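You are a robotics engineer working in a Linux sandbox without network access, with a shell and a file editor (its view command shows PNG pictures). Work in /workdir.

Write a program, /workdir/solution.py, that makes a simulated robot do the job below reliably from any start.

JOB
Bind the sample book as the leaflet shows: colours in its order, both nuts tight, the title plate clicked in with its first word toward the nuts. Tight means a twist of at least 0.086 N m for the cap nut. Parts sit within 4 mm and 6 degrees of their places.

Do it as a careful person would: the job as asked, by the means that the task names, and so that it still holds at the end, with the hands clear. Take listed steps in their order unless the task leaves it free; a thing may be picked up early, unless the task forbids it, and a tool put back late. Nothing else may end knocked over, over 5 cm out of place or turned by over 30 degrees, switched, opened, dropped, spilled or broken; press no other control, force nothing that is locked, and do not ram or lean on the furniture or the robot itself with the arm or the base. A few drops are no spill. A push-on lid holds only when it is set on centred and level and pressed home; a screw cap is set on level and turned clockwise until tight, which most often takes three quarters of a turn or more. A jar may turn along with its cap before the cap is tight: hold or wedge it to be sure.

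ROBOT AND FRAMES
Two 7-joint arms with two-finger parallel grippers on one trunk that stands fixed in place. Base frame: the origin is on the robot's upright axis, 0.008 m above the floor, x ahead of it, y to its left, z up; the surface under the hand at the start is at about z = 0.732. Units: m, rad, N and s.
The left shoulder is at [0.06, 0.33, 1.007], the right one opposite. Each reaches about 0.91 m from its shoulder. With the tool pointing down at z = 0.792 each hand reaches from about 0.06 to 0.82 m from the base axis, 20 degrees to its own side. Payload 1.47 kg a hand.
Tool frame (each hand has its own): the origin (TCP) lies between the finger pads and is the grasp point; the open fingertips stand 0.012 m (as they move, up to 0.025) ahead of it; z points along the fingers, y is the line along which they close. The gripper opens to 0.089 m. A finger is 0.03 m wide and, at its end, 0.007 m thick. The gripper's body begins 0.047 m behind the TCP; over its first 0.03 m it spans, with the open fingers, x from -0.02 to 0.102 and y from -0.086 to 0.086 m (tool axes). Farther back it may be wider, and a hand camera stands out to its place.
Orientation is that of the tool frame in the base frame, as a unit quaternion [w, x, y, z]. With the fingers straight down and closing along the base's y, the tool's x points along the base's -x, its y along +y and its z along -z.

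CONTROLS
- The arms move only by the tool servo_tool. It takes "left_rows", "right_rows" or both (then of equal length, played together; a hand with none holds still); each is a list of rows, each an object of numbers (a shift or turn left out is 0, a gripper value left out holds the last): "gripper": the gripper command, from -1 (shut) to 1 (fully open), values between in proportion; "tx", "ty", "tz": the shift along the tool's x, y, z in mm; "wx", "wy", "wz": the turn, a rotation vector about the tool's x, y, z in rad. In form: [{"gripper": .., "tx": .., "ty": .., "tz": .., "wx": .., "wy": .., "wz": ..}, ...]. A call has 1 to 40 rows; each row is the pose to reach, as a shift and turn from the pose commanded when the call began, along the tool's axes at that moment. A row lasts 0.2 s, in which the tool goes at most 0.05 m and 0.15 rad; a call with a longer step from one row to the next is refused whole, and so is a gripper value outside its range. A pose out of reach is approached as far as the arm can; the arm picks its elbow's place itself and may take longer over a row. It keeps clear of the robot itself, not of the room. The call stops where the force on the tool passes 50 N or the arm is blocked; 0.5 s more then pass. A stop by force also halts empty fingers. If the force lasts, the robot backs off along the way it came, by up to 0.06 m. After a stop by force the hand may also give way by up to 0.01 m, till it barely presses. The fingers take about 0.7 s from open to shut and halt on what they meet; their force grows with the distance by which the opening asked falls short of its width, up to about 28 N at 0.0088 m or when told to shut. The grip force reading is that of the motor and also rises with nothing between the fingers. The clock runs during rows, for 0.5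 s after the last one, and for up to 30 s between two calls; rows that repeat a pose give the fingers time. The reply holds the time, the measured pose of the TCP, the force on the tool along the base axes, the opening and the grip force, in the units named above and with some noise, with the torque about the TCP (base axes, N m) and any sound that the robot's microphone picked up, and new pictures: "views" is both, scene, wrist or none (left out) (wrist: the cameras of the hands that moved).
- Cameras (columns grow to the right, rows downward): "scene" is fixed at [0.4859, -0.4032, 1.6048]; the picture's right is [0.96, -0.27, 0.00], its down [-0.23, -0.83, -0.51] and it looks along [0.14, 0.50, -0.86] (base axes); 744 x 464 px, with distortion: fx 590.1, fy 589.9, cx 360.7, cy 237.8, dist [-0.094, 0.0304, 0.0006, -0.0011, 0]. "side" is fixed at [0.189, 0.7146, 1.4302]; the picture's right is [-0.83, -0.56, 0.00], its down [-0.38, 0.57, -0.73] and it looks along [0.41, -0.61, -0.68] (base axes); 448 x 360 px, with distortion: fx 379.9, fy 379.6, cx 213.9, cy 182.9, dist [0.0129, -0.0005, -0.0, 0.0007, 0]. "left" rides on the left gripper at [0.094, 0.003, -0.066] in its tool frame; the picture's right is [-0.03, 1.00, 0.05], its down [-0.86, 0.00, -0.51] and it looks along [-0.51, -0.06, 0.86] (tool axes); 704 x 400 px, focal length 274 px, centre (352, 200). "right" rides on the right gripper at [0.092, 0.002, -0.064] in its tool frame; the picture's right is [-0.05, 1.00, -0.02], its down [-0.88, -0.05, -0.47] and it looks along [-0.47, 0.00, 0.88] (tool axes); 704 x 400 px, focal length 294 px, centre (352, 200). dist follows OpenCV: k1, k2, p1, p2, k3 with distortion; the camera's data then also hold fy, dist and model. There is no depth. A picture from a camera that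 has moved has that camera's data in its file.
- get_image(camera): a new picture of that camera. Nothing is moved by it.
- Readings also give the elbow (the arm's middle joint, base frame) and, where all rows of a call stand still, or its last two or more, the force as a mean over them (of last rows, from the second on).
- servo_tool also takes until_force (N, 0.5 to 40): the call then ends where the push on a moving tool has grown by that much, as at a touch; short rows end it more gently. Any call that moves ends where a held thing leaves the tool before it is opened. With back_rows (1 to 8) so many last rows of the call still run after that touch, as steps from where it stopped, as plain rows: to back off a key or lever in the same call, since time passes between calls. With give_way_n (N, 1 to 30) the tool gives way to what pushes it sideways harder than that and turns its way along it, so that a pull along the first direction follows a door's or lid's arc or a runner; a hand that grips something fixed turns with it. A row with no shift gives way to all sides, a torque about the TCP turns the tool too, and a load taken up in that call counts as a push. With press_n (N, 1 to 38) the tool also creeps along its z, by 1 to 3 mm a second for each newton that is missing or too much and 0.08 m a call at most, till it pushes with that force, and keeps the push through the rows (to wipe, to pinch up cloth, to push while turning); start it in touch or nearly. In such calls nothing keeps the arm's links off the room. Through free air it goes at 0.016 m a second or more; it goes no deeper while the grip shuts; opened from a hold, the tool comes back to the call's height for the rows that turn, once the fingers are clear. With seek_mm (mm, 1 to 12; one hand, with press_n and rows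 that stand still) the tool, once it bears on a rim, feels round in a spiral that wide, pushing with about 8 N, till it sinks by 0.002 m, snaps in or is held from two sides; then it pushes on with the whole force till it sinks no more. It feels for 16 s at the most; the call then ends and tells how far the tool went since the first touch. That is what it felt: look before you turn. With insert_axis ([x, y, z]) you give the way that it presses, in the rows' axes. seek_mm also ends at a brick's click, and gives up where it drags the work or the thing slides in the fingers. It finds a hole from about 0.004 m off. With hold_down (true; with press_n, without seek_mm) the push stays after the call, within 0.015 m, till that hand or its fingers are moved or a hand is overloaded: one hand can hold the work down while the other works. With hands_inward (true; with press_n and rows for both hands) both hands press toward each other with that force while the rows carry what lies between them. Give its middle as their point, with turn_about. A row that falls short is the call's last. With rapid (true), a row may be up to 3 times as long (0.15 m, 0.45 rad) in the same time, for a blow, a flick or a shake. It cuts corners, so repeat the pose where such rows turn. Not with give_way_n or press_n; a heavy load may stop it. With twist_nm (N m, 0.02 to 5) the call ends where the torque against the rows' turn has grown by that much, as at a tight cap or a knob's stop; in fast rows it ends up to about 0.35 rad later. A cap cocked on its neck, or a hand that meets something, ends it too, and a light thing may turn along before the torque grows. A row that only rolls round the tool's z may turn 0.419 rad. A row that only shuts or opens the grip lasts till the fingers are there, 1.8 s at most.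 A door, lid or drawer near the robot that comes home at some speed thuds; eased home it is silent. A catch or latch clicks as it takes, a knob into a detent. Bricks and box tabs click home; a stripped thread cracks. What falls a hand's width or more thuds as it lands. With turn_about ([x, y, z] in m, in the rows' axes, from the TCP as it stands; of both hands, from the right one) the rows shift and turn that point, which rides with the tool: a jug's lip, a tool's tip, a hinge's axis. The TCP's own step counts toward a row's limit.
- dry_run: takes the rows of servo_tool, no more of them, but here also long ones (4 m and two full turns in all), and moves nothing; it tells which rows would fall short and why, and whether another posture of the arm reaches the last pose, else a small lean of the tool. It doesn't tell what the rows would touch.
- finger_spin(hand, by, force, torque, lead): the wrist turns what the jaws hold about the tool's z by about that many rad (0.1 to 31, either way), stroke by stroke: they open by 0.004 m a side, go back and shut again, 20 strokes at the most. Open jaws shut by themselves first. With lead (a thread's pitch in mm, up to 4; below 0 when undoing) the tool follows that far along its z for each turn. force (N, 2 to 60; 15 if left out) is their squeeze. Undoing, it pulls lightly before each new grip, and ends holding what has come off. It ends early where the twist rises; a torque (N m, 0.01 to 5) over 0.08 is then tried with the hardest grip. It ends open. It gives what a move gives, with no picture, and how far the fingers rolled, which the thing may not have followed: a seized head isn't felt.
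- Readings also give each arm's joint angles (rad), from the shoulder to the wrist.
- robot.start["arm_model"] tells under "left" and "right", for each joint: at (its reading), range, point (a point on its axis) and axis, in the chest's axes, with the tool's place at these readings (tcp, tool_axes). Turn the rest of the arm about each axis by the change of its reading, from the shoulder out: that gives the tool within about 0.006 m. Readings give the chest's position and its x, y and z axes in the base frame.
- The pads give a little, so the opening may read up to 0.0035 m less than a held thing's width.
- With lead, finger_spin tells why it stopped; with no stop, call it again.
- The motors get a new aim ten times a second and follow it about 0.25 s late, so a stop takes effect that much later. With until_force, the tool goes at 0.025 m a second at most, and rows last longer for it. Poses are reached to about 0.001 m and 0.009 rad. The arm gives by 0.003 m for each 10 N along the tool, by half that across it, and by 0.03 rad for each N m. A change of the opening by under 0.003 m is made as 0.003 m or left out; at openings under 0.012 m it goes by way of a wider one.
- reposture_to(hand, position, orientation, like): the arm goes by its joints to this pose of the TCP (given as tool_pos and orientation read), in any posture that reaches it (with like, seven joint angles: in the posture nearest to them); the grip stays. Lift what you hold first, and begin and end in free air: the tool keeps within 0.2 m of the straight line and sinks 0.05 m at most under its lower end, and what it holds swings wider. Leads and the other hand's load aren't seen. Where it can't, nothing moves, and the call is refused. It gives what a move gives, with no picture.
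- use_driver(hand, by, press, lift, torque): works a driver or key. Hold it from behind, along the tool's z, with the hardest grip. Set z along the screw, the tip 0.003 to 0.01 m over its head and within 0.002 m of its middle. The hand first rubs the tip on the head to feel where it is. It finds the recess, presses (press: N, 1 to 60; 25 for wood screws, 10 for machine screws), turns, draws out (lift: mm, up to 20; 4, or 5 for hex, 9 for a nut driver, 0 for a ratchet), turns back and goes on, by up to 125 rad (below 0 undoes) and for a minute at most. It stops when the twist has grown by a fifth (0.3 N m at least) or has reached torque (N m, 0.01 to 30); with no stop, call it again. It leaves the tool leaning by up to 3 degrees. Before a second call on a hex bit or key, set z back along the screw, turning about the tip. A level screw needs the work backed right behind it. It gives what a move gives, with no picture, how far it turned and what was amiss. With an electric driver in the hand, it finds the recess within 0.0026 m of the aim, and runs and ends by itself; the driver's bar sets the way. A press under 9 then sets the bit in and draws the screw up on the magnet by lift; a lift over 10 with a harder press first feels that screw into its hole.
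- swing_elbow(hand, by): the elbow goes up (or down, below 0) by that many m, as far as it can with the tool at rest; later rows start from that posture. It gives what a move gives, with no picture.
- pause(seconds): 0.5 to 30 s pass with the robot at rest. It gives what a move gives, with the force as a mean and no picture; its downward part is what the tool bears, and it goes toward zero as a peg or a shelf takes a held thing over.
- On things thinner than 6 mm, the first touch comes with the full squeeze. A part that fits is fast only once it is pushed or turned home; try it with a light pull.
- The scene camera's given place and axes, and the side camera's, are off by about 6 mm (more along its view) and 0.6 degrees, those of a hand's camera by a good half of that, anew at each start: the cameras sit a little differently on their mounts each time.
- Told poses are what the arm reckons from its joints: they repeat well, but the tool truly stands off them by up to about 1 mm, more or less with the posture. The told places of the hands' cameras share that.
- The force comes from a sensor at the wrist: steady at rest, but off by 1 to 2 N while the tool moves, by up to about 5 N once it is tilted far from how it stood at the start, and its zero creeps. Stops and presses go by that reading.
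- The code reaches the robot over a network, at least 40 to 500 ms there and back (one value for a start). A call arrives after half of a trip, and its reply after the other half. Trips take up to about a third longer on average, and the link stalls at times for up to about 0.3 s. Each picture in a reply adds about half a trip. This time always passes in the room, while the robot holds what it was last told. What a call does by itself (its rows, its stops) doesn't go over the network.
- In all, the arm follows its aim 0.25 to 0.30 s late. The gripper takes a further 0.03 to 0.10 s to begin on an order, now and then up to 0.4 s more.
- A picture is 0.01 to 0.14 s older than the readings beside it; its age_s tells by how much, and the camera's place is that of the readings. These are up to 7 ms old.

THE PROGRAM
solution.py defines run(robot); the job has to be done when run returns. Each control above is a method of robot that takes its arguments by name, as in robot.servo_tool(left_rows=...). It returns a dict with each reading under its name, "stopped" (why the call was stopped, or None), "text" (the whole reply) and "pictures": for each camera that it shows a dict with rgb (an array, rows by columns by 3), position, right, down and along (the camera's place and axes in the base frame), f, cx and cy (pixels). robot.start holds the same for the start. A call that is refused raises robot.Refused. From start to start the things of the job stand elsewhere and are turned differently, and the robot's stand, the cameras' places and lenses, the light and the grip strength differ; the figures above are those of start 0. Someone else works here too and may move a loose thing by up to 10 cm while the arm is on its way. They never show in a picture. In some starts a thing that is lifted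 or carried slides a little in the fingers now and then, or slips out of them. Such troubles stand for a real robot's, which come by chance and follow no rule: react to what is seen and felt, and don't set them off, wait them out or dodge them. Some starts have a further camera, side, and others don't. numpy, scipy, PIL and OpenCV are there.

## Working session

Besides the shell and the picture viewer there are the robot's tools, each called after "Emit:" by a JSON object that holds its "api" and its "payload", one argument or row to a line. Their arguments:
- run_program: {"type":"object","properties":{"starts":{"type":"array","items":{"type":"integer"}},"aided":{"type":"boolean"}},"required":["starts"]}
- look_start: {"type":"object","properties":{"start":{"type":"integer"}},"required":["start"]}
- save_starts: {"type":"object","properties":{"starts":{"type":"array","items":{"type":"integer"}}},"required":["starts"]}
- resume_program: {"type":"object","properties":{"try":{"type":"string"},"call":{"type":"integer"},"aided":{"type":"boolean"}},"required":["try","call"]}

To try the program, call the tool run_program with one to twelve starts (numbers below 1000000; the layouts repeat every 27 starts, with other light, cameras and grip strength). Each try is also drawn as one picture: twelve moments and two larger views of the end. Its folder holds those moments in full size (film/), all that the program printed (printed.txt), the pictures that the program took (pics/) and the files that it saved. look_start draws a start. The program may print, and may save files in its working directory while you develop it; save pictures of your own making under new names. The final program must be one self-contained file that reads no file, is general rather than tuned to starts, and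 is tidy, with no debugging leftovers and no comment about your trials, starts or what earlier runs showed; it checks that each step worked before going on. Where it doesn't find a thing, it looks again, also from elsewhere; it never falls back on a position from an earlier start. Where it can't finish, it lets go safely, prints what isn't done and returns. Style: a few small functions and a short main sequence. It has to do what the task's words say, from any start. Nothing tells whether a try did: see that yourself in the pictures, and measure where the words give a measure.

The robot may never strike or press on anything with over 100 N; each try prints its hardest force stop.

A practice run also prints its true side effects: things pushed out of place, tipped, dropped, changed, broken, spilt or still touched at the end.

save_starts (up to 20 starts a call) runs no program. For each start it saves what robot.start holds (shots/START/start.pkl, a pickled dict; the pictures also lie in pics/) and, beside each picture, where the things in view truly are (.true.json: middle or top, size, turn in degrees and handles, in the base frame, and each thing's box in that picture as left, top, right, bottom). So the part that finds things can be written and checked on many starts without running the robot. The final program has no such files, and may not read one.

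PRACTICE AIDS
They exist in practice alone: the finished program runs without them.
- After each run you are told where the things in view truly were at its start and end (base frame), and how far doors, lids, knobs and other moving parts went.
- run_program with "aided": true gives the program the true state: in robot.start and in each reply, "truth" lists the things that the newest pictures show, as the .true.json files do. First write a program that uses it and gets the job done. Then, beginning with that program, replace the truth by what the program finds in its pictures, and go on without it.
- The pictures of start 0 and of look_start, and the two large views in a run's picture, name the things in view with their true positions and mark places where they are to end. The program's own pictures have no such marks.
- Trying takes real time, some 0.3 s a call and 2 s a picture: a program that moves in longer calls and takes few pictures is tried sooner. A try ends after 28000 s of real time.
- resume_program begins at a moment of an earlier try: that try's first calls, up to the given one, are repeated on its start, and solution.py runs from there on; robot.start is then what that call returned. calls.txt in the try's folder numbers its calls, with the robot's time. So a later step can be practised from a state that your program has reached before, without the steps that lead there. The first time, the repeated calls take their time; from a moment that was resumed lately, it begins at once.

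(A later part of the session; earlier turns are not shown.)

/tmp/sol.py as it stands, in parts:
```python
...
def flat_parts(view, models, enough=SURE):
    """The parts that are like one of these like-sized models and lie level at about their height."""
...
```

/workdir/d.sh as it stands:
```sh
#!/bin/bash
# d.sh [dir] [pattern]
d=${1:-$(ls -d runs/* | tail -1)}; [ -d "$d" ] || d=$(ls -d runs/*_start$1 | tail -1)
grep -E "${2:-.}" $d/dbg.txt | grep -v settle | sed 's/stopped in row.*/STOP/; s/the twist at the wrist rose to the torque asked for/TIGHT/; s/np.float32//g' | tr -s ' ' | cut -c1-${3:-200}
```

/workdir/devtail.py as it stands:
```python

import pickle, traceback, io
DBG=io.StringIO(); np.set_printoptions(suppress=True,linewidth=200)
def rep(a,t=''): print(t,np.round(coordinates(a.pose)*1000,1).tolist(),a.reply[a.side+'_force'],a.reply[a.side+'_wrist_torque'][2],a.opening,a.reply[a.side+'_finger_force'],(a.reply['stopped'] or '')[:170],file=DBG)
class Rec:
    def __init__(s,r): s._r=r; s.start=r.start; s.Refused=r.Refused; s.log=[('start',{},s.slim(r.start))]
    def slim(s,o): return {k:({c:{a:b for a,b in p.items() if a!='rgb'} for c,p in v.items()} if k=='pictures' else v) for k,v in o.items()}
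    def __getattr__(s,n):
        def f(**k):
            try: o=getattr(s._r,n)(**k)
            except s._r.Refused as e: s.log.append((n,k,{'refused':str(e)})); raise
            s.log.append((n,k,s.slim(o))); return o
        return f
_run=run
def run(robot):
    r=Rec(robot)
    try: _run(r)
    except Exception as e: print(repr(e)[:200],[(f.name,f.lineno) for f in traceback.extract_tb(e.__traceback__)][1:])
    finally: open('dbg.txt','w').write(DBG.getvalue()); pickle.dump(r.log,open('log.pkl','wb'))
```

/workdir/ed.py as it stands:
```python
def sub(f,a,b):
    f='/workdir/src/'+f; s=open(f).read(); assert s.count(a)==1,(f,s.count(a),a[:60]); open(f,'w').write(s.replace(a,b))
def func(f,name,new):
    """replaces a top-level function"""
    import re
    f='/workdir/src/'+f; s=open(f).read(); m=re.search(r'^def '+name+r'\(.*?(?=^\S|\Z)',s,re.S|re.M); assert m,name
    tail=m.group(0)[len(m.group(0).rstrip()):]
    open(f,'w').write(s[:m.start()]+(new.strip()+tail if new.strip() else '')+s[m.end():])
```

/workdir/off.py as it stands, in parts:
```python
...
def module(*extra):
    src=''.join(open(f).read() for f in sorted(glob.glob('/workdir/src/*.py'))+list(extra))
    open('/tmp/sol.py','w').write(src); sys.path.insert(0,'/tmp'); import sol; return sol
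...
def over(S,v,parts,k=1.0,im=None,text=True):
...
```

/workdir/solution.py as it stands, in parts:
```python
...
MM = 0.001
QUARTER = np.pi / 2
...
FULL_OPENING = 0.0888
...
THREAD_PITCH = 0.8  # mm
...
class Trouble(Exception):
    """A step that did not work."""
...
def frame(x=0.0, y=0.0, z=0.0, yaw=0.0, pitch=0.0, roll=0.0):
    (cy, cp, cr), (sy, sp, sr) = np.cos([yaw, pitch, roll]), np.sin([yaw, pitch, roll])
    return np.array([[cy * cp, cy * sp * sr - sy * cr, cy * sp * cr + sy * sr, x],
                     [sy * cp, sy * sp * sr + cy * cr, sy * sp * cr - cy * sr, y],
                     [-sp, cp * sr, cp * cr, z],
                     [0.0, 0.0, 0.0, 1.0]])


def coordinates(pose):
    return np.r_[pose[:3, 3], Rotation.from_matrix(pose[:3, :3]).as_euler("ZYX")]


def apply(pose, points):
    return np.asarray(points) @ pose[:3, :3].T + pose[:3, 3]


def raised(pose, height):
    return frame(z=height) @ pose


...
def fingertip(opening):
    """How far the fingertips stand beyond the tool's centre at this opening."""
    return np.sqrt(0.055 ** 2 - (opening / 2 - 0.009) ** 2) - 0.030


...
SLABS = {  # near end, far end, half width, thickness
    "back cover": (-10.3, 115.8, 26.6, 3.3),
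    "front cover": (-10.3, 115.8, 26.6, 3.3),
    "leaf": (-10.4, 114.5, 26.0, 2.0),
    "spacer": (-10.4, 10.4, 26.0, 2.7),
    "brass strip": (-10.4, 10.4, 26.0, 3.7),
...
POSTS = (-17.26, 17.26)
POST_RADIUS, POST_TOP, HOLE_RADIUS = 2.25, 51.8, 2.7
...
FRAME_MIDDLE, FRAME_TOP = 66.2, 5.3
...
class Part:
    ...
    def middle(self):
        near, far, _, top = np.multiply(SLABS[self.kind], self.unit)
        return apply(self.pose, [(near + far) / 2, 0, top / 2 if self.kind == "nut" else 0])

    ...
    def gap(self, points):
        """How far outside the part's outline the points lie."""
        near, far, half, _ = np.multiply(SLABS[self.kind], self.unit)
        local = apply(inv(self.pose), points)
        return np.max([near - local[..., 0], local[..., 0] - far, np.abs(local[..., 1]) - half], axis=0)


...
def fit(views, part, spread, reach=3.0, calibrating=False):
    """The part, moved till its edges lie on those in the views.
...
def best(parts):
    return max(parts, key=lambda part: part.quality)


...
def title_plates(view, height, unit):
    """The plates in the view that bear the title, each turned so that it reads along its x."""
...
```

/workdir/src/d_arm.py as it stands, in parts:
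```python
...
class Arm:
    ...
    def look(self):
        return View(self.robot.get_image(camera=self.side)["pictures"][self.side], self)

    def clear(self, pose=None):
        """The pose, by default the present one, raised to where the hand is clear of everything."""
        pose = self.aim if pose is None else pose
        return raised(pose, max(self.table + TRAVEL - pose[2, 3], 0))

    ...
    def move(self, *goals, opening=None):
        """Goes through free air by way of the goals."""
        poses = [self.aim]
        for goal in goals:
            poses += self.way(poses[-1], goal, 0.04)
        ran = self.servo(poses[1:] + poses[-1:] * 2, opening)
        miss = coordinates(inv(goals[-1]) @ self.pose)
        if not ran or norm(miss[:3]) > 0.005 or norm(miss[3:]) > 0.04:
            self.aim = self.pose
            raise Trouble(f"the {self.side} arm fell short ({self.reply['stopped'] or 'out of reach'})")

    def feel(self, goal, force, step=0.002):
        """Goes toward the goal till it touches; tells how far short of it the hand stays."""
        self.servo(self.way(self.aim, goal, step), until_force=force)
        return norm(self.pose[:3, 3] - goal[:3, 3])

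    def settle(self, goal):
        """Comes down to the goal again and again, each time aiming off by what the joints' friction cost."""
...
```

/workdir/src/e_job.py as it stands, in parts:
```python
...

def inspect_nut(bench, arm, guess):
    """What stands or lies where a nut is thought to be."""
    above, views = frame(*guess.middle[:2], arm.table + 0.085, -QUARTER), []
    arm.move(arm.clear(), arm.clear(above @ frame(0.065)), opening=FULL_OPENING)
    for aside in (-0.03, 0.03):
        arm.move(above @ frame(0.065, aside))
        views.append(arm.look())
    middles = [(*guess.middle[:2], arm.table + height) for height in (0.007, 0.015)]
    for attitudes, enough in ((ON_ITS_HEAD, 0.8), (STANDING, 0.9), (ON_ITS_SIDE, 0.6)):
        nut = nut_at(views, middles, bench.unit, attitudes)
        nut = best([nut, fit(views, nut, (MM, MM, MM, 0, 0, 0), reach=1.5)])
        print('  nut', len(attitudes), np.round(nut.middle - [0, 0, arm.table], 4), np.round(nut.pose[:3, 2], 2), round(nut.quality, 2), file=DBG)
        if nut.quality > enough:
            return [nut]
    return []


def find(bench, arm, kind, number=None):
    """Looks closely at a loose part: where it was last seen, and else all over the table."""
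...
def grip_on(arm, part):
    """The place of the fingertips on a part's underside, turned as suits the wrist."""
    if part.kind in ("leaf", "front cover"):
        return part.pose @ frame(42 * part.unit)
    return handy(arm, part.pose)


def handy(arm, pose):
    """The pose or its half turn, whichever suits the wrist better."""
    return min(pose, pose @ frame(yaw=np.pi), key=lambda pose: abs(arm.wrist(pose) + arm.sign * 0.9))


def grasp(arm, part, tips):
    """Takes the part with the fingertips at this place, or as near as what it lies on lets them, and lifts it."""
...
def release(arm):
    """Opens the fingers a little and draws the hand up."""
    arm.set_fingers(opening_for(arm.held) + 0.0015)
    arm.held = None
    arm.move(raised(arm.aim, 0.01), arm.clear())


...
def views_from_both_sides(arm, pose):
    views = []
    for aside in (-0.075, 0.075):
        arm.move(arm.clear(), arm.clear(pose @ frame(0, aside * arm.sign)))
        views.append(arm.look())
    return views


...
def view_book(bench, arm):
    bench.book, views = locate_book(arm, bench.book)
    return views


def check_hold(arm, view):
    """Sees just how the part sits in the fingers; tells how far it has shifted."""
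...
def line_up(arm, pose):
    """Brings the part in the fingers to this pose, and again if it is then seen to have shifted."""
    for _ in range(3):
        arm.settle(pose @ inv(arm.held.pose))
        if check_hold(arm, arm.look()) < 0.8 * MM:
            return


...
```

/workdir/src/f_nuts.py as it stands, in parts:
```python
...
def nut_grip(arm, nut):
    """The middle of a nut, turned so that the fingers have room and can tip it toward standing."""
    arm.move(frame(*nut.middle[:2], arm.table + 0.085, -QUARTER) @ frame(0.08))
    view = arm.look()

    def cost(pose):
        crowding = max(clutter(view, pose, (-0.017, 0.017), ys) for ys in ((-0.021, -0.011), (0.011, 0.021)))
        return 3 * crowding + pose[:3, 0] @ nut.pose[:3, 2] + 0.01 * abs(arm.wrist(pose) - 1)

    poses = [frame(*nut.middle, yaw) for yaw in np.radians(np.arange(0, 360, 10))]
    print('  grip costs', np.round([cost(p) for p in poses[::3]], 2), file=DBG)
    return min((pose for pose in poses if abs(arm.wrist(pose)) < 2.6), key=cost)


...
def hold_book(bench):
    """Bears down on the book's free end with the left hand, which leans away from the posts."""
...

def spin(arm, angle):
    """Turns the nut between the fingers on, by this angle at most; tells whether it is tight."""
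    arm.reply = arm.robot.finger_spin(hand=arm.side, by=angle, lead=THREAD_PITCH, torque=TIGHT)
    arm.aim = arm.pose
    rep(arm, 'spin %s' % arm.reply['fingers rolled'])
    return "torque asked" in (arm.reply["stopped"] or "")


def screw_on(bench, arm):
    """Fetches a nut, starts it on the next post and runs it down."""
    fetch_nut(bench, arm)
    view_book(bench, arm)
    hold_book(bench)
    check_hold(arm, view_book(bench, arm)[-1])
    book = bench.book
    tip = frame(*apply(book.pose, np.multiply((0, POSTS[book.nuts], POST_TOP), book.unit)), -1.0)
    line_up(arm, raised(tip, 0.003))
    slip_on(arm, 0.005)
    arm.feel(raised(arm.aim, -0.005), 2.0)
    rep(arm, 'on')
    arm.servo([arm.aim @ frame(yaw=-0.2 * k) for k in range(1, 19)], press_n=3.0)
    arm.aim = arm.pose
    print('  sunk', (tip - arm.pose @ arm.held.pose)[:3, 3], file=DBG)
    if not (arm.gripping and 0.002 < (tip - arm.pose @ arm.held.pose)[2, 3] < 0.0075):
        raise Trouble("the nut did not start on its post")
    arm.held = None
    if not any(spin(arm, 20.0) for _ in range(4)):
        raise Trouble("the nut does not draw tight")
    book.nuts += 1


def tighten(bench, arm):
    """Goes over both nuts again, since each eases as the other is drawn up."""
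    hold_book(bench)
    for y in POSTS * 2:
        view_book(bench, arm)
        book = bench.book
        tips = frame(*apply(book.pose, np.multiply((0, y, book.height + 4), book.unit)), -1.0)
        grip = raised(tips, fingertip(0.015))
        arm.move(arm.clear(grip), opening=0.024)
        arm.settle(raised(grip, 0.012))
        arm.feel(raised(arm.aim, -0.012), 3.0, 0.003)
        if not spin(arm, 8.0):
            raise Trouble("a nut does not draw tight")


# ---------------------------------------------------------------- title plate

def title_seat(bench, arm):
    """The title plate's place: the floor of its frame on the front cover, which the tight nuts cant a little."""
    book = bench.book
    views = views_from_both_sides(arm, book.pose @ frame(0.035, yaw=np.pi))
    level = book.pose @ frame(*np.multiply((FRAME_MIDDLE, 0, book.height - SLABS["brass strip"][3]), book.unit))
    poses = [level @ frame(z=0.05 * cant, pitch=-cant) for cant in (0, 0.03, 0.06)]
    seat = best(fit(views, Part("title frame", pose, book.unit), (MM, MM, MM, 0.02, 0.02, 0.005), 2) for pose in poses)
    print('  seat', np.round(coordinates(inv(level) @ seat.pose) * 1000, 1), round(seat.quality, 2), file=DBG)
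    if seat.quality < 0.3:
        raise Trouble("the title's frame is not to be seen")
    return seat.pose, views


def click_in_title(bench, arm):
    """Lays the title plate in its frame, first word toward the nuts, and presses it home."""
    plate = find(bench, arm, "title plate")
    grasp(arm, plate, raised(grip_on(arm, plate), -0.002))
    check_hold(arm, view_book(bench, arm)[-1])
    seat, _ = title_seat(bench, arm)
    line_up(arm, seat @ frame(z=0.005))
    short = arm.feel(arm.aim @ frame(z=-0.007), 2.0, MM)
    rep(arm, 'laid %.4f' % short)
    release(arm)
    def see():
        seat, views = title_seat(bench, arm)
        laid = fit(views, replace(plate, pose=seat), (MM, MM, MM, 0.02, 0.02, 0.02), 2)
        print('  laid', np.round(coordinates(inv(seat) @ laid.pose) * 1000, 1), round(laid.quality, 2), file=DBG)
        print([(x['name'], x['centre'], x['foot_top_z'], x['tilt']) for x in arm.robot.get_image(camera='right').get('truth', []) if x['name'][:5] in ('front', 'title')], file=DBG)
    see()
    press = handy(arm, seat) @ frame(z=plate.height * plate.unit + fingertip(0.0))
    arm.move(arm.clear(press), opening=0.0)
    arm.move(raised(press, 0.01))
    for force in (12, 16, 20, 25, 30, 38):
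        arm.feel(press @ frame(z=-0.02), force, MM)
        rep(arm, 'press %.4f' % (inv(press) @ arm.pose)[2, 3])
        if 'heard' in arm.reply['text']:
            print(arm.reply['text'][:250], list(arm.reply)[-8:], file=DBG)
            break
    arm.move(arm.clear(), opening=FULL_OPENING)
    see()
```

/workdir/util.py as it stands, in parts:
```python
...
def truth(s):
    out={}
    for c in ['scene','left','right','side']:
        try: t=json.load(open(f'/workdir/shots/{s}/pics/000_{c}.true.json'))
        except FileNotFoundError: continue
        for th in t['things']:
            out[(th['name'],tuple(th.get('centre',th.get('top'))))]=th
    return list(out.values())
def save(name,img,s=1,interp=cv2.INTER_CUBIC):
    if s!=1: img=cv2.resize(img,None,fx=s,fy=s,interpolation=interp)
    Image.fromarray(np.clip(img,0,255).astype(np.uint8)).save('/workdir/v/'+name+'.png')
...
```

```bash
cd /workdir && python - <<'E'
from ed import *
sub('d_arm.py','''        if not ran or norm(miss[:3]) > 0.005 or norm(miss[3:]) > 0.04:
            self.aim = self.pose
            raise''','''        if norm(miss[:3]) > 0.0018 or norm(miss[3:]) > 0.015:
            self.aim = self.pose
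        if not ran or norm(miss[:3]) > 0.012 or norm(miss[3:]) > 0.06:
            raise''')
sub('e_job.py','''    above, views = frame(*guess.middle[:2], arm.table + 0.085, -QUARTER), []
    arm.move(arm.clear(), arm.clear(above @ frame(0.065)), opening=FULL_OPENING)
    for aside in (-0.03, 0.03):
        arm.move(above @ frame(0.065, aside))
        views.append(arm.look())
''','''    views = [close_up(arm, guess, aside) for aside in (-0.03, 0.03)]
''')
sub('e_job.py','def inspect_nut(','''def close_up(arm, nut, aside):
    pose = frame(*nut.middle[:2], arm.table + 0.085, -QUARTER) @ frame(0.06, aside, pitch=0.15)
    arm.move(arm.clear(), arm.clear(pose), pose, opening=FULL_OPENING)
    return arm.look()


def inspect_nut(''')
sub('f_nuts.py','''    arm.move(frame(*nut.middle[:2], arm.table + 0.085, -QUARTER) @ frame(0.08))
    view = arm.look()
''','''    view = close_up(arm, nut, 0.0)
''')
sub('f_nuts.py','''    arm.held = None
    if not any(spin(arm, 20.0) for _ in range(4)):
        raise Trouble("the nut does not draw tight")
    book.nuts += 1
''','''    if spin(arm, 15.0):
        spin(arm, -arm.reply["fingers rolled"] - 8)
        raise Trouble("the nut jammed on its thread")
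    arm.held, book.nuts = None, book.nuts + 1
    any(spin(arm, 25.0) for _ in range(3))
''')
sub('f_nuts.py','lead=THREAD_PITCH, torque','lead=float(np.copysign(THREAD_PITCH, angle)), torque')
func('f_nuts.py','tighten','''
def tighten(bench, arm):
    """Goes over the nuts in turn till neither yields any more: each eases as the other is drawn up."""
    view_book(bench, arm)
    hold_book(bench)
    firm = 0
    for y in POSTS * 3:
        view_book(bench, arm)
        grip = raised(on_post(bench.book, y, bench.book.height + 3.5), fingertip(0.015))
        arm.move(arm.clear(grip), opening=0.024)
        arm.settle(raised(grip, 0.012))
        if arm.feel(raised(arm.aim, -0.012), 3.0, 0.003) > 0.004:
            raise Trouble("the fingers did not get round the nut")
        firm = firm + 1 if spin(arm, 25.0) and arm.reply["fingers rolled"] < 0.3 else 0
        if firm == 2:
            return
    raise Trouble("the nuts do not stay tight")
''')
sub('f_nuts.py','''    tip = frame(*apply(book.pose, np.multiply((0, POSTS[book.nuts], POST_TOP), book.unit)), -1.0)
''','''    tip = on_post(book, POSTS[book.nuts], POST_TOP)
''')
sub('f_nuts.py','def spin(','''def on_post(book, y, z):
    """A place on a post, turned so that the wrist has most of its clockwise travel before it."""
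    return frame(*apply(book.pose, np.multiply((0, y, z), book.unit)), -1.0)


def spin(''')
func('f_nuts.py','title_seat','''
def view_title(bench, arm):
    return views_from_both_sides(arm, bench.book.pose @ frame(0.045, yaw=np.pi))


def title_seat(bench, arm):
    """The title plate's place: the floor of its frame on the front cover, which the tight nuts cant a little."""
    book, views = bench.book, view_title(bench, arm)
    level = book.pose @ frame(*np.multiply((FRAME_MIDDLE, 0, book.height - SLABS["brass strip"][3]), book.unit))
    poses = [level @ frame(z=0.06 * cant, pitch=-cant) for cant in (0, 0.025, 0.05, 0.075)]
    seat = best(fit(views, Part("title frame", pose, book.unit), (MM, MM, MM, 0.02, 0.02, 0.005), 2) for pose in poses)
    print('  seat', np.round(coordinates(inv(level) @ seat.pose) * 1000, 1), round(seat.quality, 2), file=DBG)
    if seat.quality < 0.7:
        raise Trouble("the title's frame is not to be seen")
    return seat.pose


def title_on_book(bench, arm):
    """The title plate if it lies on the book, else None."""
    book, views = bench.book, view_title(bench, arm)
    plates = [fit(views, plate, (2 * MM, 2 * MM, 2 * MM, 0.03, 0.08, 0.05)) for view in views
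              for plate in title_plates(view, arm.table + book.height * book.unit, book.unit) if book.gap(plate.middle) < 0]
    return best(plates) if plates else None


def title_standing_proud(bench, arm, seat):
    """How far the title plate stands over the floor of its frame."""
    plate = title_on_book(bench, arm)
    if not plate:
        raise Trouble("the title plate is not on the book")
    x, y, z, yaw, _, _ = coordinates(inv(seat) @ plate.pose)
    print('  laid', np.round(coordinates(inv(seat) @ plate.pose) * 1000, 1), round(plate.quality, 2), file=DBG)
    if np.hypot(x, y) > 0.002 or abs(yaw) > 0.06:
        raise Trouble("the title plate lies askew")
    return z
''')
func('f_nuts.py','click_in_title','''
def click_in_title(bench, arm):
    """Lays the title plate in its frame, first word toward the nuts, and presses it till it snaps in."""
    view_book(bench, arm)
    plate = title_on_book(bench, arm) or find(bench, arm, "title plate")
    grasp(arm, plate, raised(grip_on(arm, plate), -0.0025))
    check_hold(arm, view_book(bench, arm)[-1])
    seat = title_seat(bench, arm)
    line_up(arm, seat @ frame(z=0.008))
    arm.feel(arm.aim @ frame(z=-0.008), 2.0, MM)
    release(arm)
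    title_standing_proud(bench, arm, seat)
    press = handy(arm, seat) @ frame(z=plate.height * plate.unit + fingertip(0.0))
    arm.move(arm.clear(press), opening=0.0)
    arm.move(press @ frame(z=0.008))
    for force in (22.0, 32.0, 40.0):
        arm.feel(press @ frame(z=-0.025), force, MM)
        rep(arm, 'press %s' % arm.reply.get('heard'))
        snapped = "snap" in arm.reply.get("heard", "")
        if snapped:
            break
    arm.move(press @ frame(z=0.02), arm.clear())
    if not snapped and title_standing_proud(bench, arm, seat) > MM:
        raise Trouble("the title plate did not snap in")
''')
E
cat src/*.py devtail.py > solution.py; python -c "import solution"
```

```text
(no output)
```

Emit:
{"api": "run_program", "payload": {
  "starts": [10,24,25,0]
}}

```text
start 10: the program ran to its end; ended at 331 s after 155 calls; force stops 0; side effects: none; picture: runs/032_start10/film.png
truly, at the start (base frame, m): back cover middle [0.636, -0.015, 0.773], turned 141.0 degrees; green sample leaf middle [0.558, 0.207, 0.765], turned 66.0 degrees; spacer middle [0.616, -0.162, 0.764], turned 113.0 degrees; red sample leaf middle [0.75, 0.321, 0.765], turned 73.0 degrees; spacer middle [0.739, -0.299, 0.764], turned 111.0 degrees; blue sample leaf middle [0.825, 0.291, 0.765], turned 83.0 degrees; spacer middle [0.639, -0.258, 0.764], turned 77.0 degrees; yellow sample leaf middle [0.631, 0.178, 0.765], turned 77.0 degrees; spacer middle [0.647, -0.31, 0.764], turned -85.0 degrees; purple sample leaf middle [0.704, 0.164, 0.765], turned 84.0 degrees; spacer middle [0.71, -0.145, 0.764], turned -118.0 degrees; orange sample leaf middle [0.783, 0.138, 0.765], turned 71.0 degrees; spacer middle [0.714, -0.199, 0.764], turned -73.0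 degrees; black sample leaf middle [0.674, 0.338, 0.765], turned -104.0 degrees; spacer middle [0.722, -0.248, 0.764], turned -46.0 degrees; front cover middle [0.599, 0.354, 0.765], turned 67.0 degrees
truly, at the end (base frame, m): back cover middle [0.636, -0.015, 0.773], turned 141.0 degrees; green sample leaf middle [0.558, 0.207, 0.765], turned 66.0 degrees; spacer middle [0.616, -0.162, 0.764], turned 113.0 degrees; red sample leaf middle [0.75, 0.321, 0.765], turned 73.0 degrees; spacer middle [0.739, -0.299, 0.764], turned 111.0 degrees; blue sample leaf middle [0.825, 0.291, 0.765], turned 83.0 degrees; spacer middle [0.639, -0.258, 0.764], turned 77.0 degrees; yellow sample leaf middle [0.631, 0.178, 0.765], turned 77.0 degrees; spacer middle [0.647, -0.31, 0.764], turned -85.0 degrees; purple sample leaf middle [0.704, 0.164, 0.765], turned 84.0 degrees; spacer middle [0.71, -0.145, 0.764], turned -118.0 degrees; orange sample leaf middle [0.783, 0.138, 0.765], turned 71.0 degrees; spacer middle [0.714, -0.199, 0.764], turned -73.0 degrees; black sample leaf middle [0.674, 0.338, 0.765], turned -104.0 degrees; spacer middle [0.722, -0.248, 0.764], turned -46.0 degrees; front cover middle [0.599, 0.354, 0.765], turned 67.0 degrees
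back cover: the back cover is not to be seen
back cover: the back cover is not to be seen
back cover: the back cover is not to be seen
back cover: the back cover is not to be seen
Not done: back cover, finding the leaves, finding the spacers, leaf 1, spacer 1, leaf 2, spacer 2, leaf 3, spacer 3, leaf 4, spacer 4, leaf 5, spacer 5, leaf 6, spacer 6, leaf 7, spacer 7, front cover, brass strip, first nut, second nut, tightening the nuts, title plate

start 24: the program ran to its end; ended at 1119 s after 622 calls; force stops 0; side effects: none; picture: runs/032_start24/film.png
truly, at the start (base frame, m): back cover middle [0.576, 0.136, 0.777], turned 155.0 degrees; green sample leaf middle [0.579, 0.452, 0.77], turned 71.0 degrees; spacer middle [0.631, -0.046, 0.767], turned -118.0 degrees; red sample leaf middle [0.716, 0.281, 0.77], turned 92.0 degrees; spacer middle [0.632, -0.1, 0.767], turned 98.0 degrees; blue sample leaf middle [0.476, 0.315, 0.77], turned 78.0 degrees; spacer middle [0.635, -0.158, 0.767], turned -105.0 degrees; yellow sample leaf middle [0.639, 0.296, 0.77], turned -97.0 degrees; spacer middle [0.635, -0.21, 0.767], turned 72.0 degrees; purple sample leaf middle [0.563, 0.306, 0.77], turned 80.0 degrees; spacer middle [0.714, -0.052, 0.767], turned 70.0 degrees; orange sample leaf middle [0.504, 0.464, 0.77], turned 62.0 degrees; spacer middle [0.721, -0.1, 0.767], turned -113.0 degrees; black sample leaf middle [0.737, 0.434, 0.77], turned -95.0 degrees; spacer middle [0.719, -0.156, 0.767], turned 68.0 degrees; front cover middle [0.66, 0.442, 0.77], turned 81.0 degrees
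truly, at the end (base frame, m): back cover middle [0.386, 0.035, 0.776], turned 88.0 degrees; green sample leaf middle [0.386, 0.034, 0.756], turned 88.0 degrees; spacer middle [0.385, -0.019, 0.772], turned -92.0 degrees; red sample leaf middle [0.386, 0.035, 0.761], turned 88.0 degrees; spacer middle [0.385, -0.019, 0.757], turned 88.0 degrees; blue sample leaf middle [0.386, 0.035, 0.766], turned 88.0 degrees; spacer middle [0.384, -0.019, 0.786], turned -92.0 degrees; yellow sample leaf middle [0.386, 0.035, 0.771], turned 88.0 degrees; spacer middle [0.384, -0.019, 0.767], turned 88.0 degrees; purple sample leaf middle [0.386, 0.035, 0.776], turned 88.0 degrees; spacer middle [0.385, -0.018, 0.762], turned 88.0 degrees; orange sample leaf middle [0.387, 0.034, 0.781], turned 88.0 degrees; spacer middle [0.385, -0.019, 0.776], turned -92.0 degrees; black sample leaf middle [0.387, 0.035, 0.787], turned 88.0 degrees; spacer middle [0.385, -0.019, 0.781], turned 88.0 degrees; front cover middle [0.387, 0.035, 0.792], turned 88.0 degrees
back cover: the left arm fell short (stopped in row 3 (left hand): the held thing left the tool; the commanded pose is now the measured one)
leaf 7: the left arm fell short (stopped in row 23 (left hand): the held thing left the tool; the commanded pose is now the measured one)
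solution.py:1021: UserWarning: Gimbal lock detected. Setting third angle to zero since it is not possible to uniquely determine all angles.
  nut = find(bench, arm, "nut")
second nut: the fingers did not close on the nut
second nut: the fingers did not close on the nut
second nut: the fingers did not close on the nut
second nut: the fingers did not close on the nut
Not done: second nut, tightening the nuts, title plate

start 25: the program ran to its end; ended at 192 s after 103 calls; force stops 0; side effects: none; picture: runs/032_start25/film.png
truly, at the start (base frame, m): back cover middle [0.672, 0.038, 0.769], turned 166.0 degrees; green sample leaf middle [0.723, 0.264, 0.764], turned 68.0 degrees; spacer middle [0.675, -0.072, 0.761], turned -76.0 degrees; red sample leaf middle [0.852, 0.385, 0.764], turned -94.0 degrees; spacer middle [0.666, -0.127, 0.761], turned 86.0 degrees; blue sample leaf middle [0.689, 0.429, 0.764], turned -89.0 degrees; spacer middle [0.73, -0.247, 0.761], turned -108.0 degrees; yellow sample leaf middle [0.572, 0.309, 0.764], turned 68.0 degrees; spacer middle [0.751, -0.082, 0.761], turned -91.0 degrees; purple sample leaf middle [0.776, 0.406, 0.764], turned 84.0 degrees; spacer middle [0.744, -0.19, 0.761], turned 104.0 degrees; orange sample leaf middle [0.649, 0.284, 0.764], turned 71.0 degrees; spacer middle [0.743, -0.141, 0.761], turned 83.0 degrees; black sample leaf middle [0.798, 0.235, 0.764], turned 81.0 degrees; spacer middle [0.662, -0.176, 0.761], turned -131.0 degrees; front cover middle [0.62, 0.454, 0.764], turned 89.0 degrees
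truly, at the end (base frame, m): back cover middle [0.672, 0.038, 0.769], turned 166.0 degrees; green sample leaf middle [0.723, 0.264, 0.764], turned 68.0 degrees; spacer middle [0.675, -0.072, 0.761], turned -76.0 degrees; red sample leaf middle [0.852, 0.385, 0.764], turned -94.0 degrees; spacer middle [0.666, -0.127, 0.761], turned 86.0 degrees; blue sample leaf middle [0.689, 0.429, 0.764], turned -89.0 degrees; spacer middle [0.73, -0.247, 0.761], turned -108.0 degrees; yellow sample leaf middle [0.572, 0.309, 0.764], turned 68.0 degrees; spacer middle [0.751, -0.082, 0.761], turned -91.0 degrees; purple sample leaf middle [0.776, 0.406, 0.764], turned 84.0 degrees; spacer middle [0.744, -0.19, 0.761], turned 104.0 degrees; orange sample leaf middle [0.649, 0.284, 0.764], turned 71.0 degrees; spacer middle [0.743, -0.141, 0.761], turned 83.0 degrees; black sample leaf middle [0.798, 0.235, 0.764], turned 81.0 degrees; spacer middle [0.662, -0.176, 0.761], turned -131.0 degrees; front cover middle [0.62, 0.454, 0.764], turned 89.0 degrees
back cover: the left arm fell short (out of reach)
back cover: the left arm fell short (out of reach)
back cover: the left arm fell short (out of reach)
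back cover: the left arm fell short (out of reach)
Not done: back cover, finding the leaves, finding the spacers, leaf 1, spacer 1, leaf 2, spacer 2, leaf 3, spacer 3, leaf 4, spacer 4, leaf 5, spacer 5, leaf 6, spacer 6, leaf 7, spacer 7, front cover, brass strip, first nut, second nut, tightening the nuts, title plate

start 0: the program ran to its end; ended at 1619 s after 657 calls; force stops 0; side effects: none; picture: runs/032_start0/film.png
truly, at the start (base frame, m): back cover middle [0.636, 0.095, 0.758], turned 173.0 degrees; green sample leaf middle [0.637, 0.437, 0.751], turned 95.0 degrees; spacer middle [0.655, -0.039, 0.751], turned 101.0 degrees; red sample leaf middle [0.724, 0.29, 0.751], turned 94.0 degrees; spacer middle [0.742, -0.204, 0.751], turned -119.0 degrees; blue sample leaf middle [0.646, 0.278, 0.751], turned -92.0 degrees; spacer middle [0.651, -0.142, 0.751], turned -101.0 degrees; yellow sample leaf middle [0.495, 0.279, 0.751], turned 83.0 degrees; spacer middle [0.647, -0.201, 0.751], turned -117.0 degrees; purple sample leaf middle [0.576, 0.279, 0.751], turned 91.0 degrees; spacer middle [0.743, -0.036, 0.751], turned 85.0 degrees; orange sample leaf middle [0.484, 0.423, 0.751], turned 88.0 degrees; spacer middle [0.736, -0.09, 0.751], turned 65.0 degrees; black sample leaf middle [0.567, 0.43, 0.751], turned 90.0 degrees; spacer middle [0.745, -0.146, 0.751], turned -78.0 degrees; front cover middle [0.716, 0.434, 0.751], turned 99.0 degrees
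truly, at the end (base frame, m): back cover middle [0.395, 0.037, 0.758], turned 80.0 degrees; green sample leaf middle [0.394, 0.035, 0.738], turned 80.0 degrees; spacer middle [0.386, -0.015, 0.762], turned 80.0 degrees; red sample leaf middle [0.395, 0.036, 0.743], turned 80.0 degrees; spacer middle [0.386, -0.015, 0.753], turned -100.0 degrees; blue sample leaf middle [0.395, 0.036, 0.748], turned 80.0 degrees; spacer middle [0.386, -0.016, 0.739], turned -100.0 degrees; yellow sample leaf middle [0.395, 0.036, 0.753], turned 80.0 degrees; spacer middle [0.386, -0.015, 0.767], turned -100.0 degrees; purple sample leaf middle [0.395, 0.036, 0.758], turned 80.0 degrees; spacer middle [0.386, -0.015, 0.758], turned 80.0 degrees; orange sample leaf middle [0.395, 0.036, 0.764], turned 80.0 degrees; spacer middle [0.386, -0.016, 0.744], turned 80.0 degrees; black sample leaf middle [0.395, 0.036, 0.769], turned 80.0 degrees; spacer middle [0.386, -0.015, 0.748], turned -100.0 degrees; front cover middle [0.394, 0.036, 0.775], turned 81.0 degrees
first nut: the right arm fell short (stopped in row 7 (right hand): the held thing left the tool; the commanded pose is now the measured one)
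second nut: the right arm fell short (out of reach)
title plate: the fingers did not close on the title plate
title plate: the fingers did not close on the title plate
title plate: the fingers did not close on the title plate
title plate: the fingers did not close on the title plate
Not done: title plate
```

```bash
cd /workdir; echo "--- 0"; ./d.sh 0 | sed -n '/== first nut/,$p'; echo "--- 24"; ./d.sh 24 | sed -n '/== first nut/,$p'
```

```text
--- 0
== first nut 832.8 430
survey right [('nu', (0.96)), ('nu', (0.96)), ('nu', (0.65)), ('nu', (0.6))]
 nut 1 [ 0.567 -0.0471 0.015 ] [ 0. 0. -1.] 0.36
 nut 1 [ 0.5695 -0.0437 0.0147] [0. 0. 1.] 0.97
found nut None [ 0.5695 -0.0437 0.7478] 0.0 0.97
 grip costs [0.32 0.58 0.86 1.42 0.79 0.46 0.33 0.56 0.85 1.36 0.78 0.44]
 grasp [ 0.3 -0.3 -27.9 -0.3 -2.2 -1.8] 0.0009 26.1 [0.4, -0.4, -0.2]
!! first nut: the right arm fell short (STOP
== first nut 870.5 452
 nut 1 [ 0.5364 -0.1119 0.015 ] [ 0. 0. -1.] 0.33
 nut 1 [ 0.5392 -0.1088 0.0144] [0. 0. 1.] 0.96
found nut None [ 0.5392 -0.1088 0.7474] 0.0 0.96
 grip costs [0.22 0.55 0.76 1.19 0.75 0.58 0.21 0.46 0.69 1.16 0.79 0.6 ]
 grasp [ 0.5 0.8 -28.6 2.3 -3.6 -4.3] 0.0009 27.2 [0.1, -0.4, 0.1]
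 book 2 [ 386.9 -12.6 733. 1537. ] 0.62
hold [390.3, 114.1, 790.0, 3102.2, -2.2, 954.2] [-3.7, 1.4, 5.1] 0.28 0.0 22.1 
 book 2 [ 387.2 -12.4 733. 1534. ] 0.61
 held [ 1.4 0.2 -28.8 0. 7.7 -1.4] 0.72
 held [ 1.6 0.2 -29.2 -0. 15.5 -1.7] 0.78
on [403.2, -12.3, 810.7, -1001.6, -10.7, 1.3] [0.1, 0.1, -2.8] -0.01 0.0147 27.0 STOP
 sunk [ 0.00121118 -0.00138733 0.00502898]
spin 14.992 [404.6, -12.1, 807.8, 2379.2, 18.6, 14.1] [0.0, -0.3, -0.1] -0.02 0.0243 0.0 
spin 17.628 [404.5, -12.1, 806.6, 443.4, 9.1, -4.1] [0.3, -0.5, -0.1] -0.01 0.0243 0.1 
spin 3.194 [404.7, -13.2, 806.0, -2919.2, -0.7, 6.0] [-0.1, -0.5, -0.7] -0.01 0.0243 0.0 TIGHT
== second nut 1081.5 484
 nut 1 [ 0.7489 -0.2015 0.0152] [ 0. 0. -1.] 0.33
 nut 1 [ 0.746 -0.1994 0.007 ] [0. 0. 1.] 0.47
 nut 36 [ 0.749 -0.2014 0.015 ] [0. 1. 0.] 0.5
survey right [('nu', (0.87)), ('nu', (0.72)), ('nu', (0.62)), ('nu', (0.6))]
 nut 1 [ 0.3353 -0.0467 0.007 ] [ 0. 0. -1.] 0.05
 nut 1 [ 0.3301 -0.0505 0.015 ] [0. 0. 1.] 0.06
 nut 36 [ 0.3313 -0.0497 0.007 ] [0.98 0.17 0. ] 0.1
!! second nut: the right arm fell short (out of reach) 503
== second nut 1121.1 504
 nut 1 [ 0.3589 -0.0347 0.007 ] [ 0. 0. -1.] 0.08
 nut 1 [ 0.3689 -0.0315 0.007 ] [0. 0. 1.] 0.09
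 nut 36 [ 0.3659 -0.0325 0.007 ] [0.34 0.94 0. ] 0.13
survey right [('nu', (0.89)), ('nu', (0.71)), ('nu', (0.65))]
 nut 1 [ 0.3194 -0.0499 0.015 ] [ 0. 0. -1.] 0.29
 nut 1 [ 0.3169 -0.051 0.0065] [0. 0. 1.] 0.98
found nut None [ 0.3169 -0.051 0.7395] 0.0 0.98
 grip costs [0.03 0.02 0.04 0.21 0.31 0.27 0.03 0.01 0.01 0.18 0.28 0.26]
 grasp [ 0.8 -0.1 -28.7 0.8 -0.5 -2.8] 0.0003 23.4 [-0.3, -0.2, 0.1]
 book 2 [ 386.8 -12.8 733. 1521.5] 0.62
hold [393.9, 113.5, 793.5, 3091.5, 3.2, 949.6] [-2.9, 1.0, 3.3] 0.27 0.0 22.4 
 book 2 [ 386.8 -12.5 733. 1513.2] 0.65
 held [ -0.4 0.4 -28.9 -0. 106.1 -2.4] 0.75
 held [ -0.7 0.4 -28.7 0. 93.5 -2.2] 0.77
 caught 1.6
on [367.7, -10.3, 810.2, -998.3, -104.6, 4.6] [0.0, -0.6, -0.1] -0.02 0.0147 23.5 STOP
 sunk [0.00170144 0.00301483 0.00450646]
spin 14.992 [367.8, -10.0, 810.1, 2386.7, 109.1, 36.4] [0.2, -0.6, -0.1] 0.0 0.0243 0.0 
spin 17.453 [366.6, -10.5, 811.5, 632.5, 14.6, -115.2] [0.3, -0.4, 0.0] 0.0 0.024 0.1 
spin 3.962 [366.0, -9.7, 811.8, 2948.6, 79.6, 94.9] [0.2, -0.4, 0.0] -0.01 0.024 0.2 TIGHT
== tightening the nuts 1359.9 550
 book 2 [ 385.2 -13.3 733. 1499.7] 0.71
hold [394.4, 113.0, 795.4, 3068.3, 6.2, 949.4] [-3.2, 1.2, 3.2] 0.28 0.0 22.4 
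 book 2 [ 385.2 -13.3 733. 1499.5] 0.7
spin 1.501 [402.2, -14.0, 804.9, -2243.8, -0.9, 1.8] [0.1, -0.6, 0.1] -0.01 0.0243 0.0 TIGHT
 book 2 [ 385.1 -13.3 733. 1500.3] 0.71
spin 2.147 [367.4, -12.3, 804.1, -2439.3, -1.2, -2.6] [0.5, -0.3, -0.4] 0.0 0.0243 0.1 TIGHT
 book 2 [ 384.6 -13.7 733. 1491. ] 0.71
spin 0.14 [401.7, -14.7, 806.0, -1201.0, -1.1, -1.7] [0.1, -0.4, 0.1] -0.01 0.0243 0.0 TIGHT
 book 2 [ 384.8 -13.6 733. 1492.1] 0.7
spin 0.035 [366.9, -12.7, 805.1, -1056.1, 1.7, -1.0] [0.2, -0.5, -0.2] -0.01 0.0243 0.0 TIGHT
== title plate 1501.4 597
 book 2 [ 384.6 -13.4 733. 1497.9] 0.71
 grasp [ 1.1 -0.7 -27. -3141.2 2.5 -1.3] -0.0091 0.1 [1.3, 0.5, 2.3]
!! title plate: the fingers did not close on the title plate 611
== title plate 1534.0 613
 book 2 [ 384.1 -14.3 733. 1503.8] 0.71
 grasp [ -0.5 0.3 -25.4 -3135.5 5. 2.1] -0.0091 0.1 [0.5, -0.7, 2.0]
!! title plate: the fingers did not close on the title plate 627
== title plate 1563.5 628
 book 2 [ 385.2 -15.1 733. 1436.2] 0.71
 grasp [ 0. -0.5 -26.9 3140.6 9.2 4.5] -0.0091 0.1 [0.2, 1.3, 2.2]
!! title plate: the fingers did not close on the title plate 642
== title plate 1591.5 643
 book 2 [ 385.8 -15. 733. 1410.2] 0.7
 grasp [ -0.5 0.2 -25. -3139.4 -0.7 -3.3] -0.0091 0.0 [1.2, 0.2, 2.3]
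!! title plate: the fingers did not close on the title plate 657
--- 24
== first nut 765.5 480
survey right [('nu', (0.97)), ('nu', (0.86)), ('nu', (0.67))]
 nut 1 [ 0.5675 -0.0939 0.0152] [ 0. 0. -1.] 0.36
 nut 1 [ 0.5703 -0.0909 0.0143] [0. 0. 1.] 0.98
found nut None [ 0.5703 -0.0909 0.7646] 0.0 0.98
 grip costs [0.17 0.04 0.04 0.03 0.03 0.22 0.17 0.01 0. 0. 0.01 0.21]
 grasp [ -0.3 0.1 -27.3 2.4 -0.2 -2.8] 0.0004 26.4 [0.4, 1.2, 0.3]
 book 2 [ 390.3 -16.4 750.3 1612.7] 0.68
hold [384.1, 112.3, 808.8, -3104.9, 1.2, 958.6] [-0.7, 0.7, 5.7] -0.11 0.0 22.8 
 book 2 [ 390. -16.5 750.3 1609.1] 0.65
 held [ -1.6 0.4 -27.4 -0. 106. -2.3] 0.78
 held [ -1.8 0.1 -27.2 0. 94.1 -0.5] 0.75
on [406.7, -14.8, 827.3, -1002.7, -108.2, 2.3] [0.1, 1.2, 0.3] 0.01 0.0152 26.4 STOP
 sunk [-0.00063373 0.00292991 0.00437323]
spin 14.992 [404.4, -16.0, 827.4, 2382.4, 101.4, 43.6] [0.4, 1.2, 0.1] 0.01 0.0248 0.1 
spin 15.533 [401.7, -17.2, 829.1, 2565.5, 94.9, 59.6] [0.3, 1.3, -0.1] 0.01 0.0244 0.1 
spin 0.035 [401.8, -17.5, 829.4, 2343.6, 101.4, 39.8] [0.3, 1.5, 0.0] 0.01 0.0244 0.1 TIGHT
== second nut 964.5 521
 nut 1 [ 0.4846 -0.2192 0.015 ] [ 0. 0. -1.] 0.42
 nut 1 [ 0.4851 -0.2205 0.0066] [0. 0. 1.] 0.72
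 nut 36 [ 0.4865 -0.2202 0.0146] [-1. 0. 0.] 0.59
survey right [('nu', (0.84)), ('nu', (0.63)), ('nu', (0.6))]
 nut 1 [ 0.4855 -0.2208 0.0071] [ 0. 0. -1.] 0.41
 nut 1 [ 0.4851 -0.2206 0.0067] [0. 0. 1.] 0.72
 nut 36 [ 0.4852 -0.2212 0.0069] [-1. 0. 0.] 0.72
found nut None [ 0.4852 -0.2212 0.7572] 180.0 0.72
 grip costs [-0.61 -0.18 0.36 1.62 1.45 1.47 1.47 1.53 1.33 1.65 0.42 -0.27]
 grasp [ 12.1 2.6 -23.1 3138.4 1369.3 -356.6] 0.0031 28.0 [0.5, 1.4, 0.0]
!! second nut: the fingers did not close on the nut 544
== second nut 1004.5 547
 nut 1 [ 0.555 -0.1499 0.0151] [ 0. 0. -1.] 0.13
 nut 1 [ 0.5526 -0.1408 0.015 ] [0. 0. 1.] 0.11
 nut 36 [ 0.5539 -0.151 0.0151] [ 0.17 -0.98 0. ] 0.23
survey right [('nu', (0.87)), ('nu', (0.63)), ('nu', (0.62))]
 nut 1 [ 0.4835 -0.2204 0.007 ] [ 0. 0. -1.] 0.39
 nut 1 [ 0.4851 -0.2207 0.0067] [0. 0. 1.] 0.75
 nut 36 [ 0.4853 -0.2213 0.0071] [-1. 0. 0.] 0.75
found nut None [ 0.4853 -0.2213 0.7574] 180.0 0.75
 grip costs [-0.59 -0.17 0.37 1.59 1.49 1.49 1.49 1.54 1.34 1.62 0.47 -0.24]
 grasp [ 12.3 2.4 -22.9 3129.6 1367. -363.5] -0.0092 0.1 [0.5, 1.5, -0.1]
!! second nut: the fingers did not close on the nut 573
== second nut 1040.3 574
 nut 1 [ 0.5551 -0.1501 0.0149] [ 0. 0. -1.] 0.1
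 nut 1 [ 0.554 -0.1409 0.015 ] [0. 0. 1.] 0.11
 nut 36 [ 0.5541 -0.1498 0.015 ] [-1. 0. 0.] 0.19
survey right [('nu', (0.83)), ('nu', (0.69))]
 nut 1 [ 0.458 -0.3112 0.0071] [ 0. 0. -1.] 0.39
 nut 1 [ 0.4585 -0.312 0.0068] [0. 0. 1.] 0.69
 nut 36 [ 0.4589 -0.3116 0.0069] [ 0.5 -0.87 0. ] 0.71
found nut None [ 0.4589 -0.3116 0.7572] -60.0 0.71
 grip costs [ 0.58 0.04 -0.47 -0.84 -0.76 -0.65 -0.43 0.01 0.5 0.87 1.23 1.08]
 grasp [ 12.8 2.5 -23.5 -3118.4 1368.3 -322.4] 0.0031 27.9 [0.3, 1.1, 0.0]
!! second nut: the fingers did not close on the nut 598
== second nut 1082.0 601
survey right [('nu', (0.85)), ('nu', (0.64))]
 nut 1 [ 0.458 -0.3116 0.007 ] [ 0. 0. -1.] 0.39
 nut 1 [ 0.4586 -0.3119 0.0069] [0. 0. 1.] 0.69
 nut 36 [ 0.4588 -0.3115 0.0068] [ 0.5 -0.87 0. ] 0.63
found nut None [ 0.4588 -0.3115 0.7571] -60.0 0.63
 grip costs [ 0.73 0.04 -0.47 -0.84 -0.76 -0.58 -0.28 0.01 0.5 0.87 1.23 1.15]
 grasp [ 12. 2.3 -23.1 3133.3 1370.3 -359.6] 0.0031 27.6 [0.4, 1.2, 0.2]
!! second nut: the fingers did not close on the nut 620
```

```bash
cd /workdir && ./d.sh 24 | sed -n '1,/== finding the leaves/p;/== leaf 7/,/== spacer 7/p'; echo; ./d.sh 25 | head -8
```

```text
== reading the leaflet 0.0 1
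leaflet 0.87
== back cover 13.2 8
calib left 0.7499 [ 1.6 1.1 -7.6 -5.3 0.1 4.9] 1.0281 0.89 [0.5762 0.1366 0.7499]
 grasp [ -0.4 -0.1 -36.3 6.2 4.3 1.1] -0.0077 5.5 [-0.7, 0.3, 2.6]
!! back cover: the left arm fell short (STOP
== back cover 57.9 37
calib left 0.7498 [ 2. 1.1 -7.8 -4.7 -2.7 5.3] 1.0287 0.9 [0.5759 0.1368 0.7498]
 grasp [ 0.1 -0. -37. 0.5 -2. 0.4] -0.0081 3.2 [0.1, 0.7, 2.9]
== finding the leaves 108.0 66
== leaf 7 559.6 368
found leaf 6 [0.7366 0.4346 0.7662] -94.7 0.99
 grasp [-43.7 -1.8 -19.4 4.3 4.1 -4.4] -0.0003 22.6 [1.1, 0.2, 1.0]
!! leaf 7: the left arm fell short (STOP
== leaf 7 614.4 376
survey left [('le', (0.99)), ('fr', (0.94))]
found leaf 6 [0.4818 0.0644 0.7482] 104.4 0.9
 grasp [-42.5 0.4 -25.2 0.9 0.4 -2.8] -0.0023 26.7 [0.6, 0.6, 2.5]
 book 2 [ 390.3 -17.9 749.8 1593.3] 0.87
 held [-43.2 -0.3 -23.9 3.9 -4.8 2.1] 0.77
 held [-43.1 -0.2 -24. 5.7 -4.9 4.3] 0.81
 held [-42.8 -0.1 -24.4 5.9 -6. 5.3] 0.72
 thread leaf 0.0011 [0.4, 0.5, -0.3] 655.8
 book 1 [ 390.3 -17.7 749.8 1592.9] 0.95
== spacer 7 594.2 409

== reading the leaflet 0.0 1
leaflet 0.88
== back cover 16.1 8
calib left 0.7433 [ 0.5 0.9 2.7 0.6 -2.2 -6.1] 0.9967 0.91 [0.6725 0.0381 0.7433]
!! back cover: the left arm fell short (out of reach) 31
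== back cover 60.3 32
calib left 0.7435 [ 0.6 0.9 3.1 0.7 -1.9 -7.2] 0.9949 0.91 [0.6724 0.038 0.7435]
!! back cover: the left arm fell short (out of reach) 55
```

```bash
cd /workdir && python - <<'E'
from off import *
np.set_printoptions(suppress=True,linewidth=200,precision=3)
for s in range(27):
    t=[t for t in truth(s) if t['name']=='back cover'][0]; c=np.array(t['centre'][:2]); y=np.radians(t['yaw']); p=c-0.053*np.array([np.cos(y),np.sin(y)])
    d=lambda q,sg:round(float(np.linalg.norm(q-[0.06,0.33*sg])),3)
    if max(d(c,1),d(p,1))>0.66: print(s,c,t['yaw'],'L mid/post',d(c,1),d(p,1),'R',d(c,-1),d(p,-1))
S=module(); V=views(S,'runs/032_start10',[2,3,4,9]); ims=[]
for v in [V[i] for i in (2,3,4,9)]:
    P=S.flat_parts(v,[S.Part('back cover',S.frame(z=0.74),0.001)],0.3); print([(p.middle,round(p.quality,2)) for p in P]); ims.append(over(S,v,P))
save('a',tile(ims,2),0.9)
E
```

```text
0 [0.636 0.095] 173.0 L mid/post 0.622 0.673 R 0.716 0.755
3 [0.661 0.093] 95.0 L mid/post 0.646 0.671 R 0.735 0.71
4 [0.671 0.022] 63.0 L mid/post 0.684 0.686 R 0.705 0.661
6 [0.614 0.067] 161.0 L mid/post 0.613 0.666 R 0.682 0.714
10 [ 0.636 -0.015] 141.0 L mid/post 0.671 0.724 R 0.657 0.678
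14 [ 0.664 -0.025] 9.0 L mid/post 0.701 0.661 R 0.677 0.626
17 [0.662 0.057] -3.0 L mid/post 0.661 0.612 R 0.716 0.673
21 [ 0.611 -0.093] 2.0 L mid/post 0.695 0.655 R 0.6 0.551
25 [0.672 0.038] 166.0 L mid/post 0.678 0.73 R 0.714 0.753
[(array([0.64 , 0.215, 0.745]), np.float32(0.35)), (array([0.804, 0.17 , 0.746]), np.float32(0.3)), (array([0.717, 0.201, 0.741]), np.float32(0.35))]
[(array([ 0.636, -0.01 ,  0.743]), np.float32(0.48)), (array([0.717, 0.207, 0.743]), np.float32(0.4)), (array([0.642, 0.22 , 0.746]), np.float32(0.39))]
[(array([ 0.637, -0.016,  0.752]), np.float32(0.3))]
[(array([ 0.636, -0.011,  0.743]), np.float32(0.38))]
```

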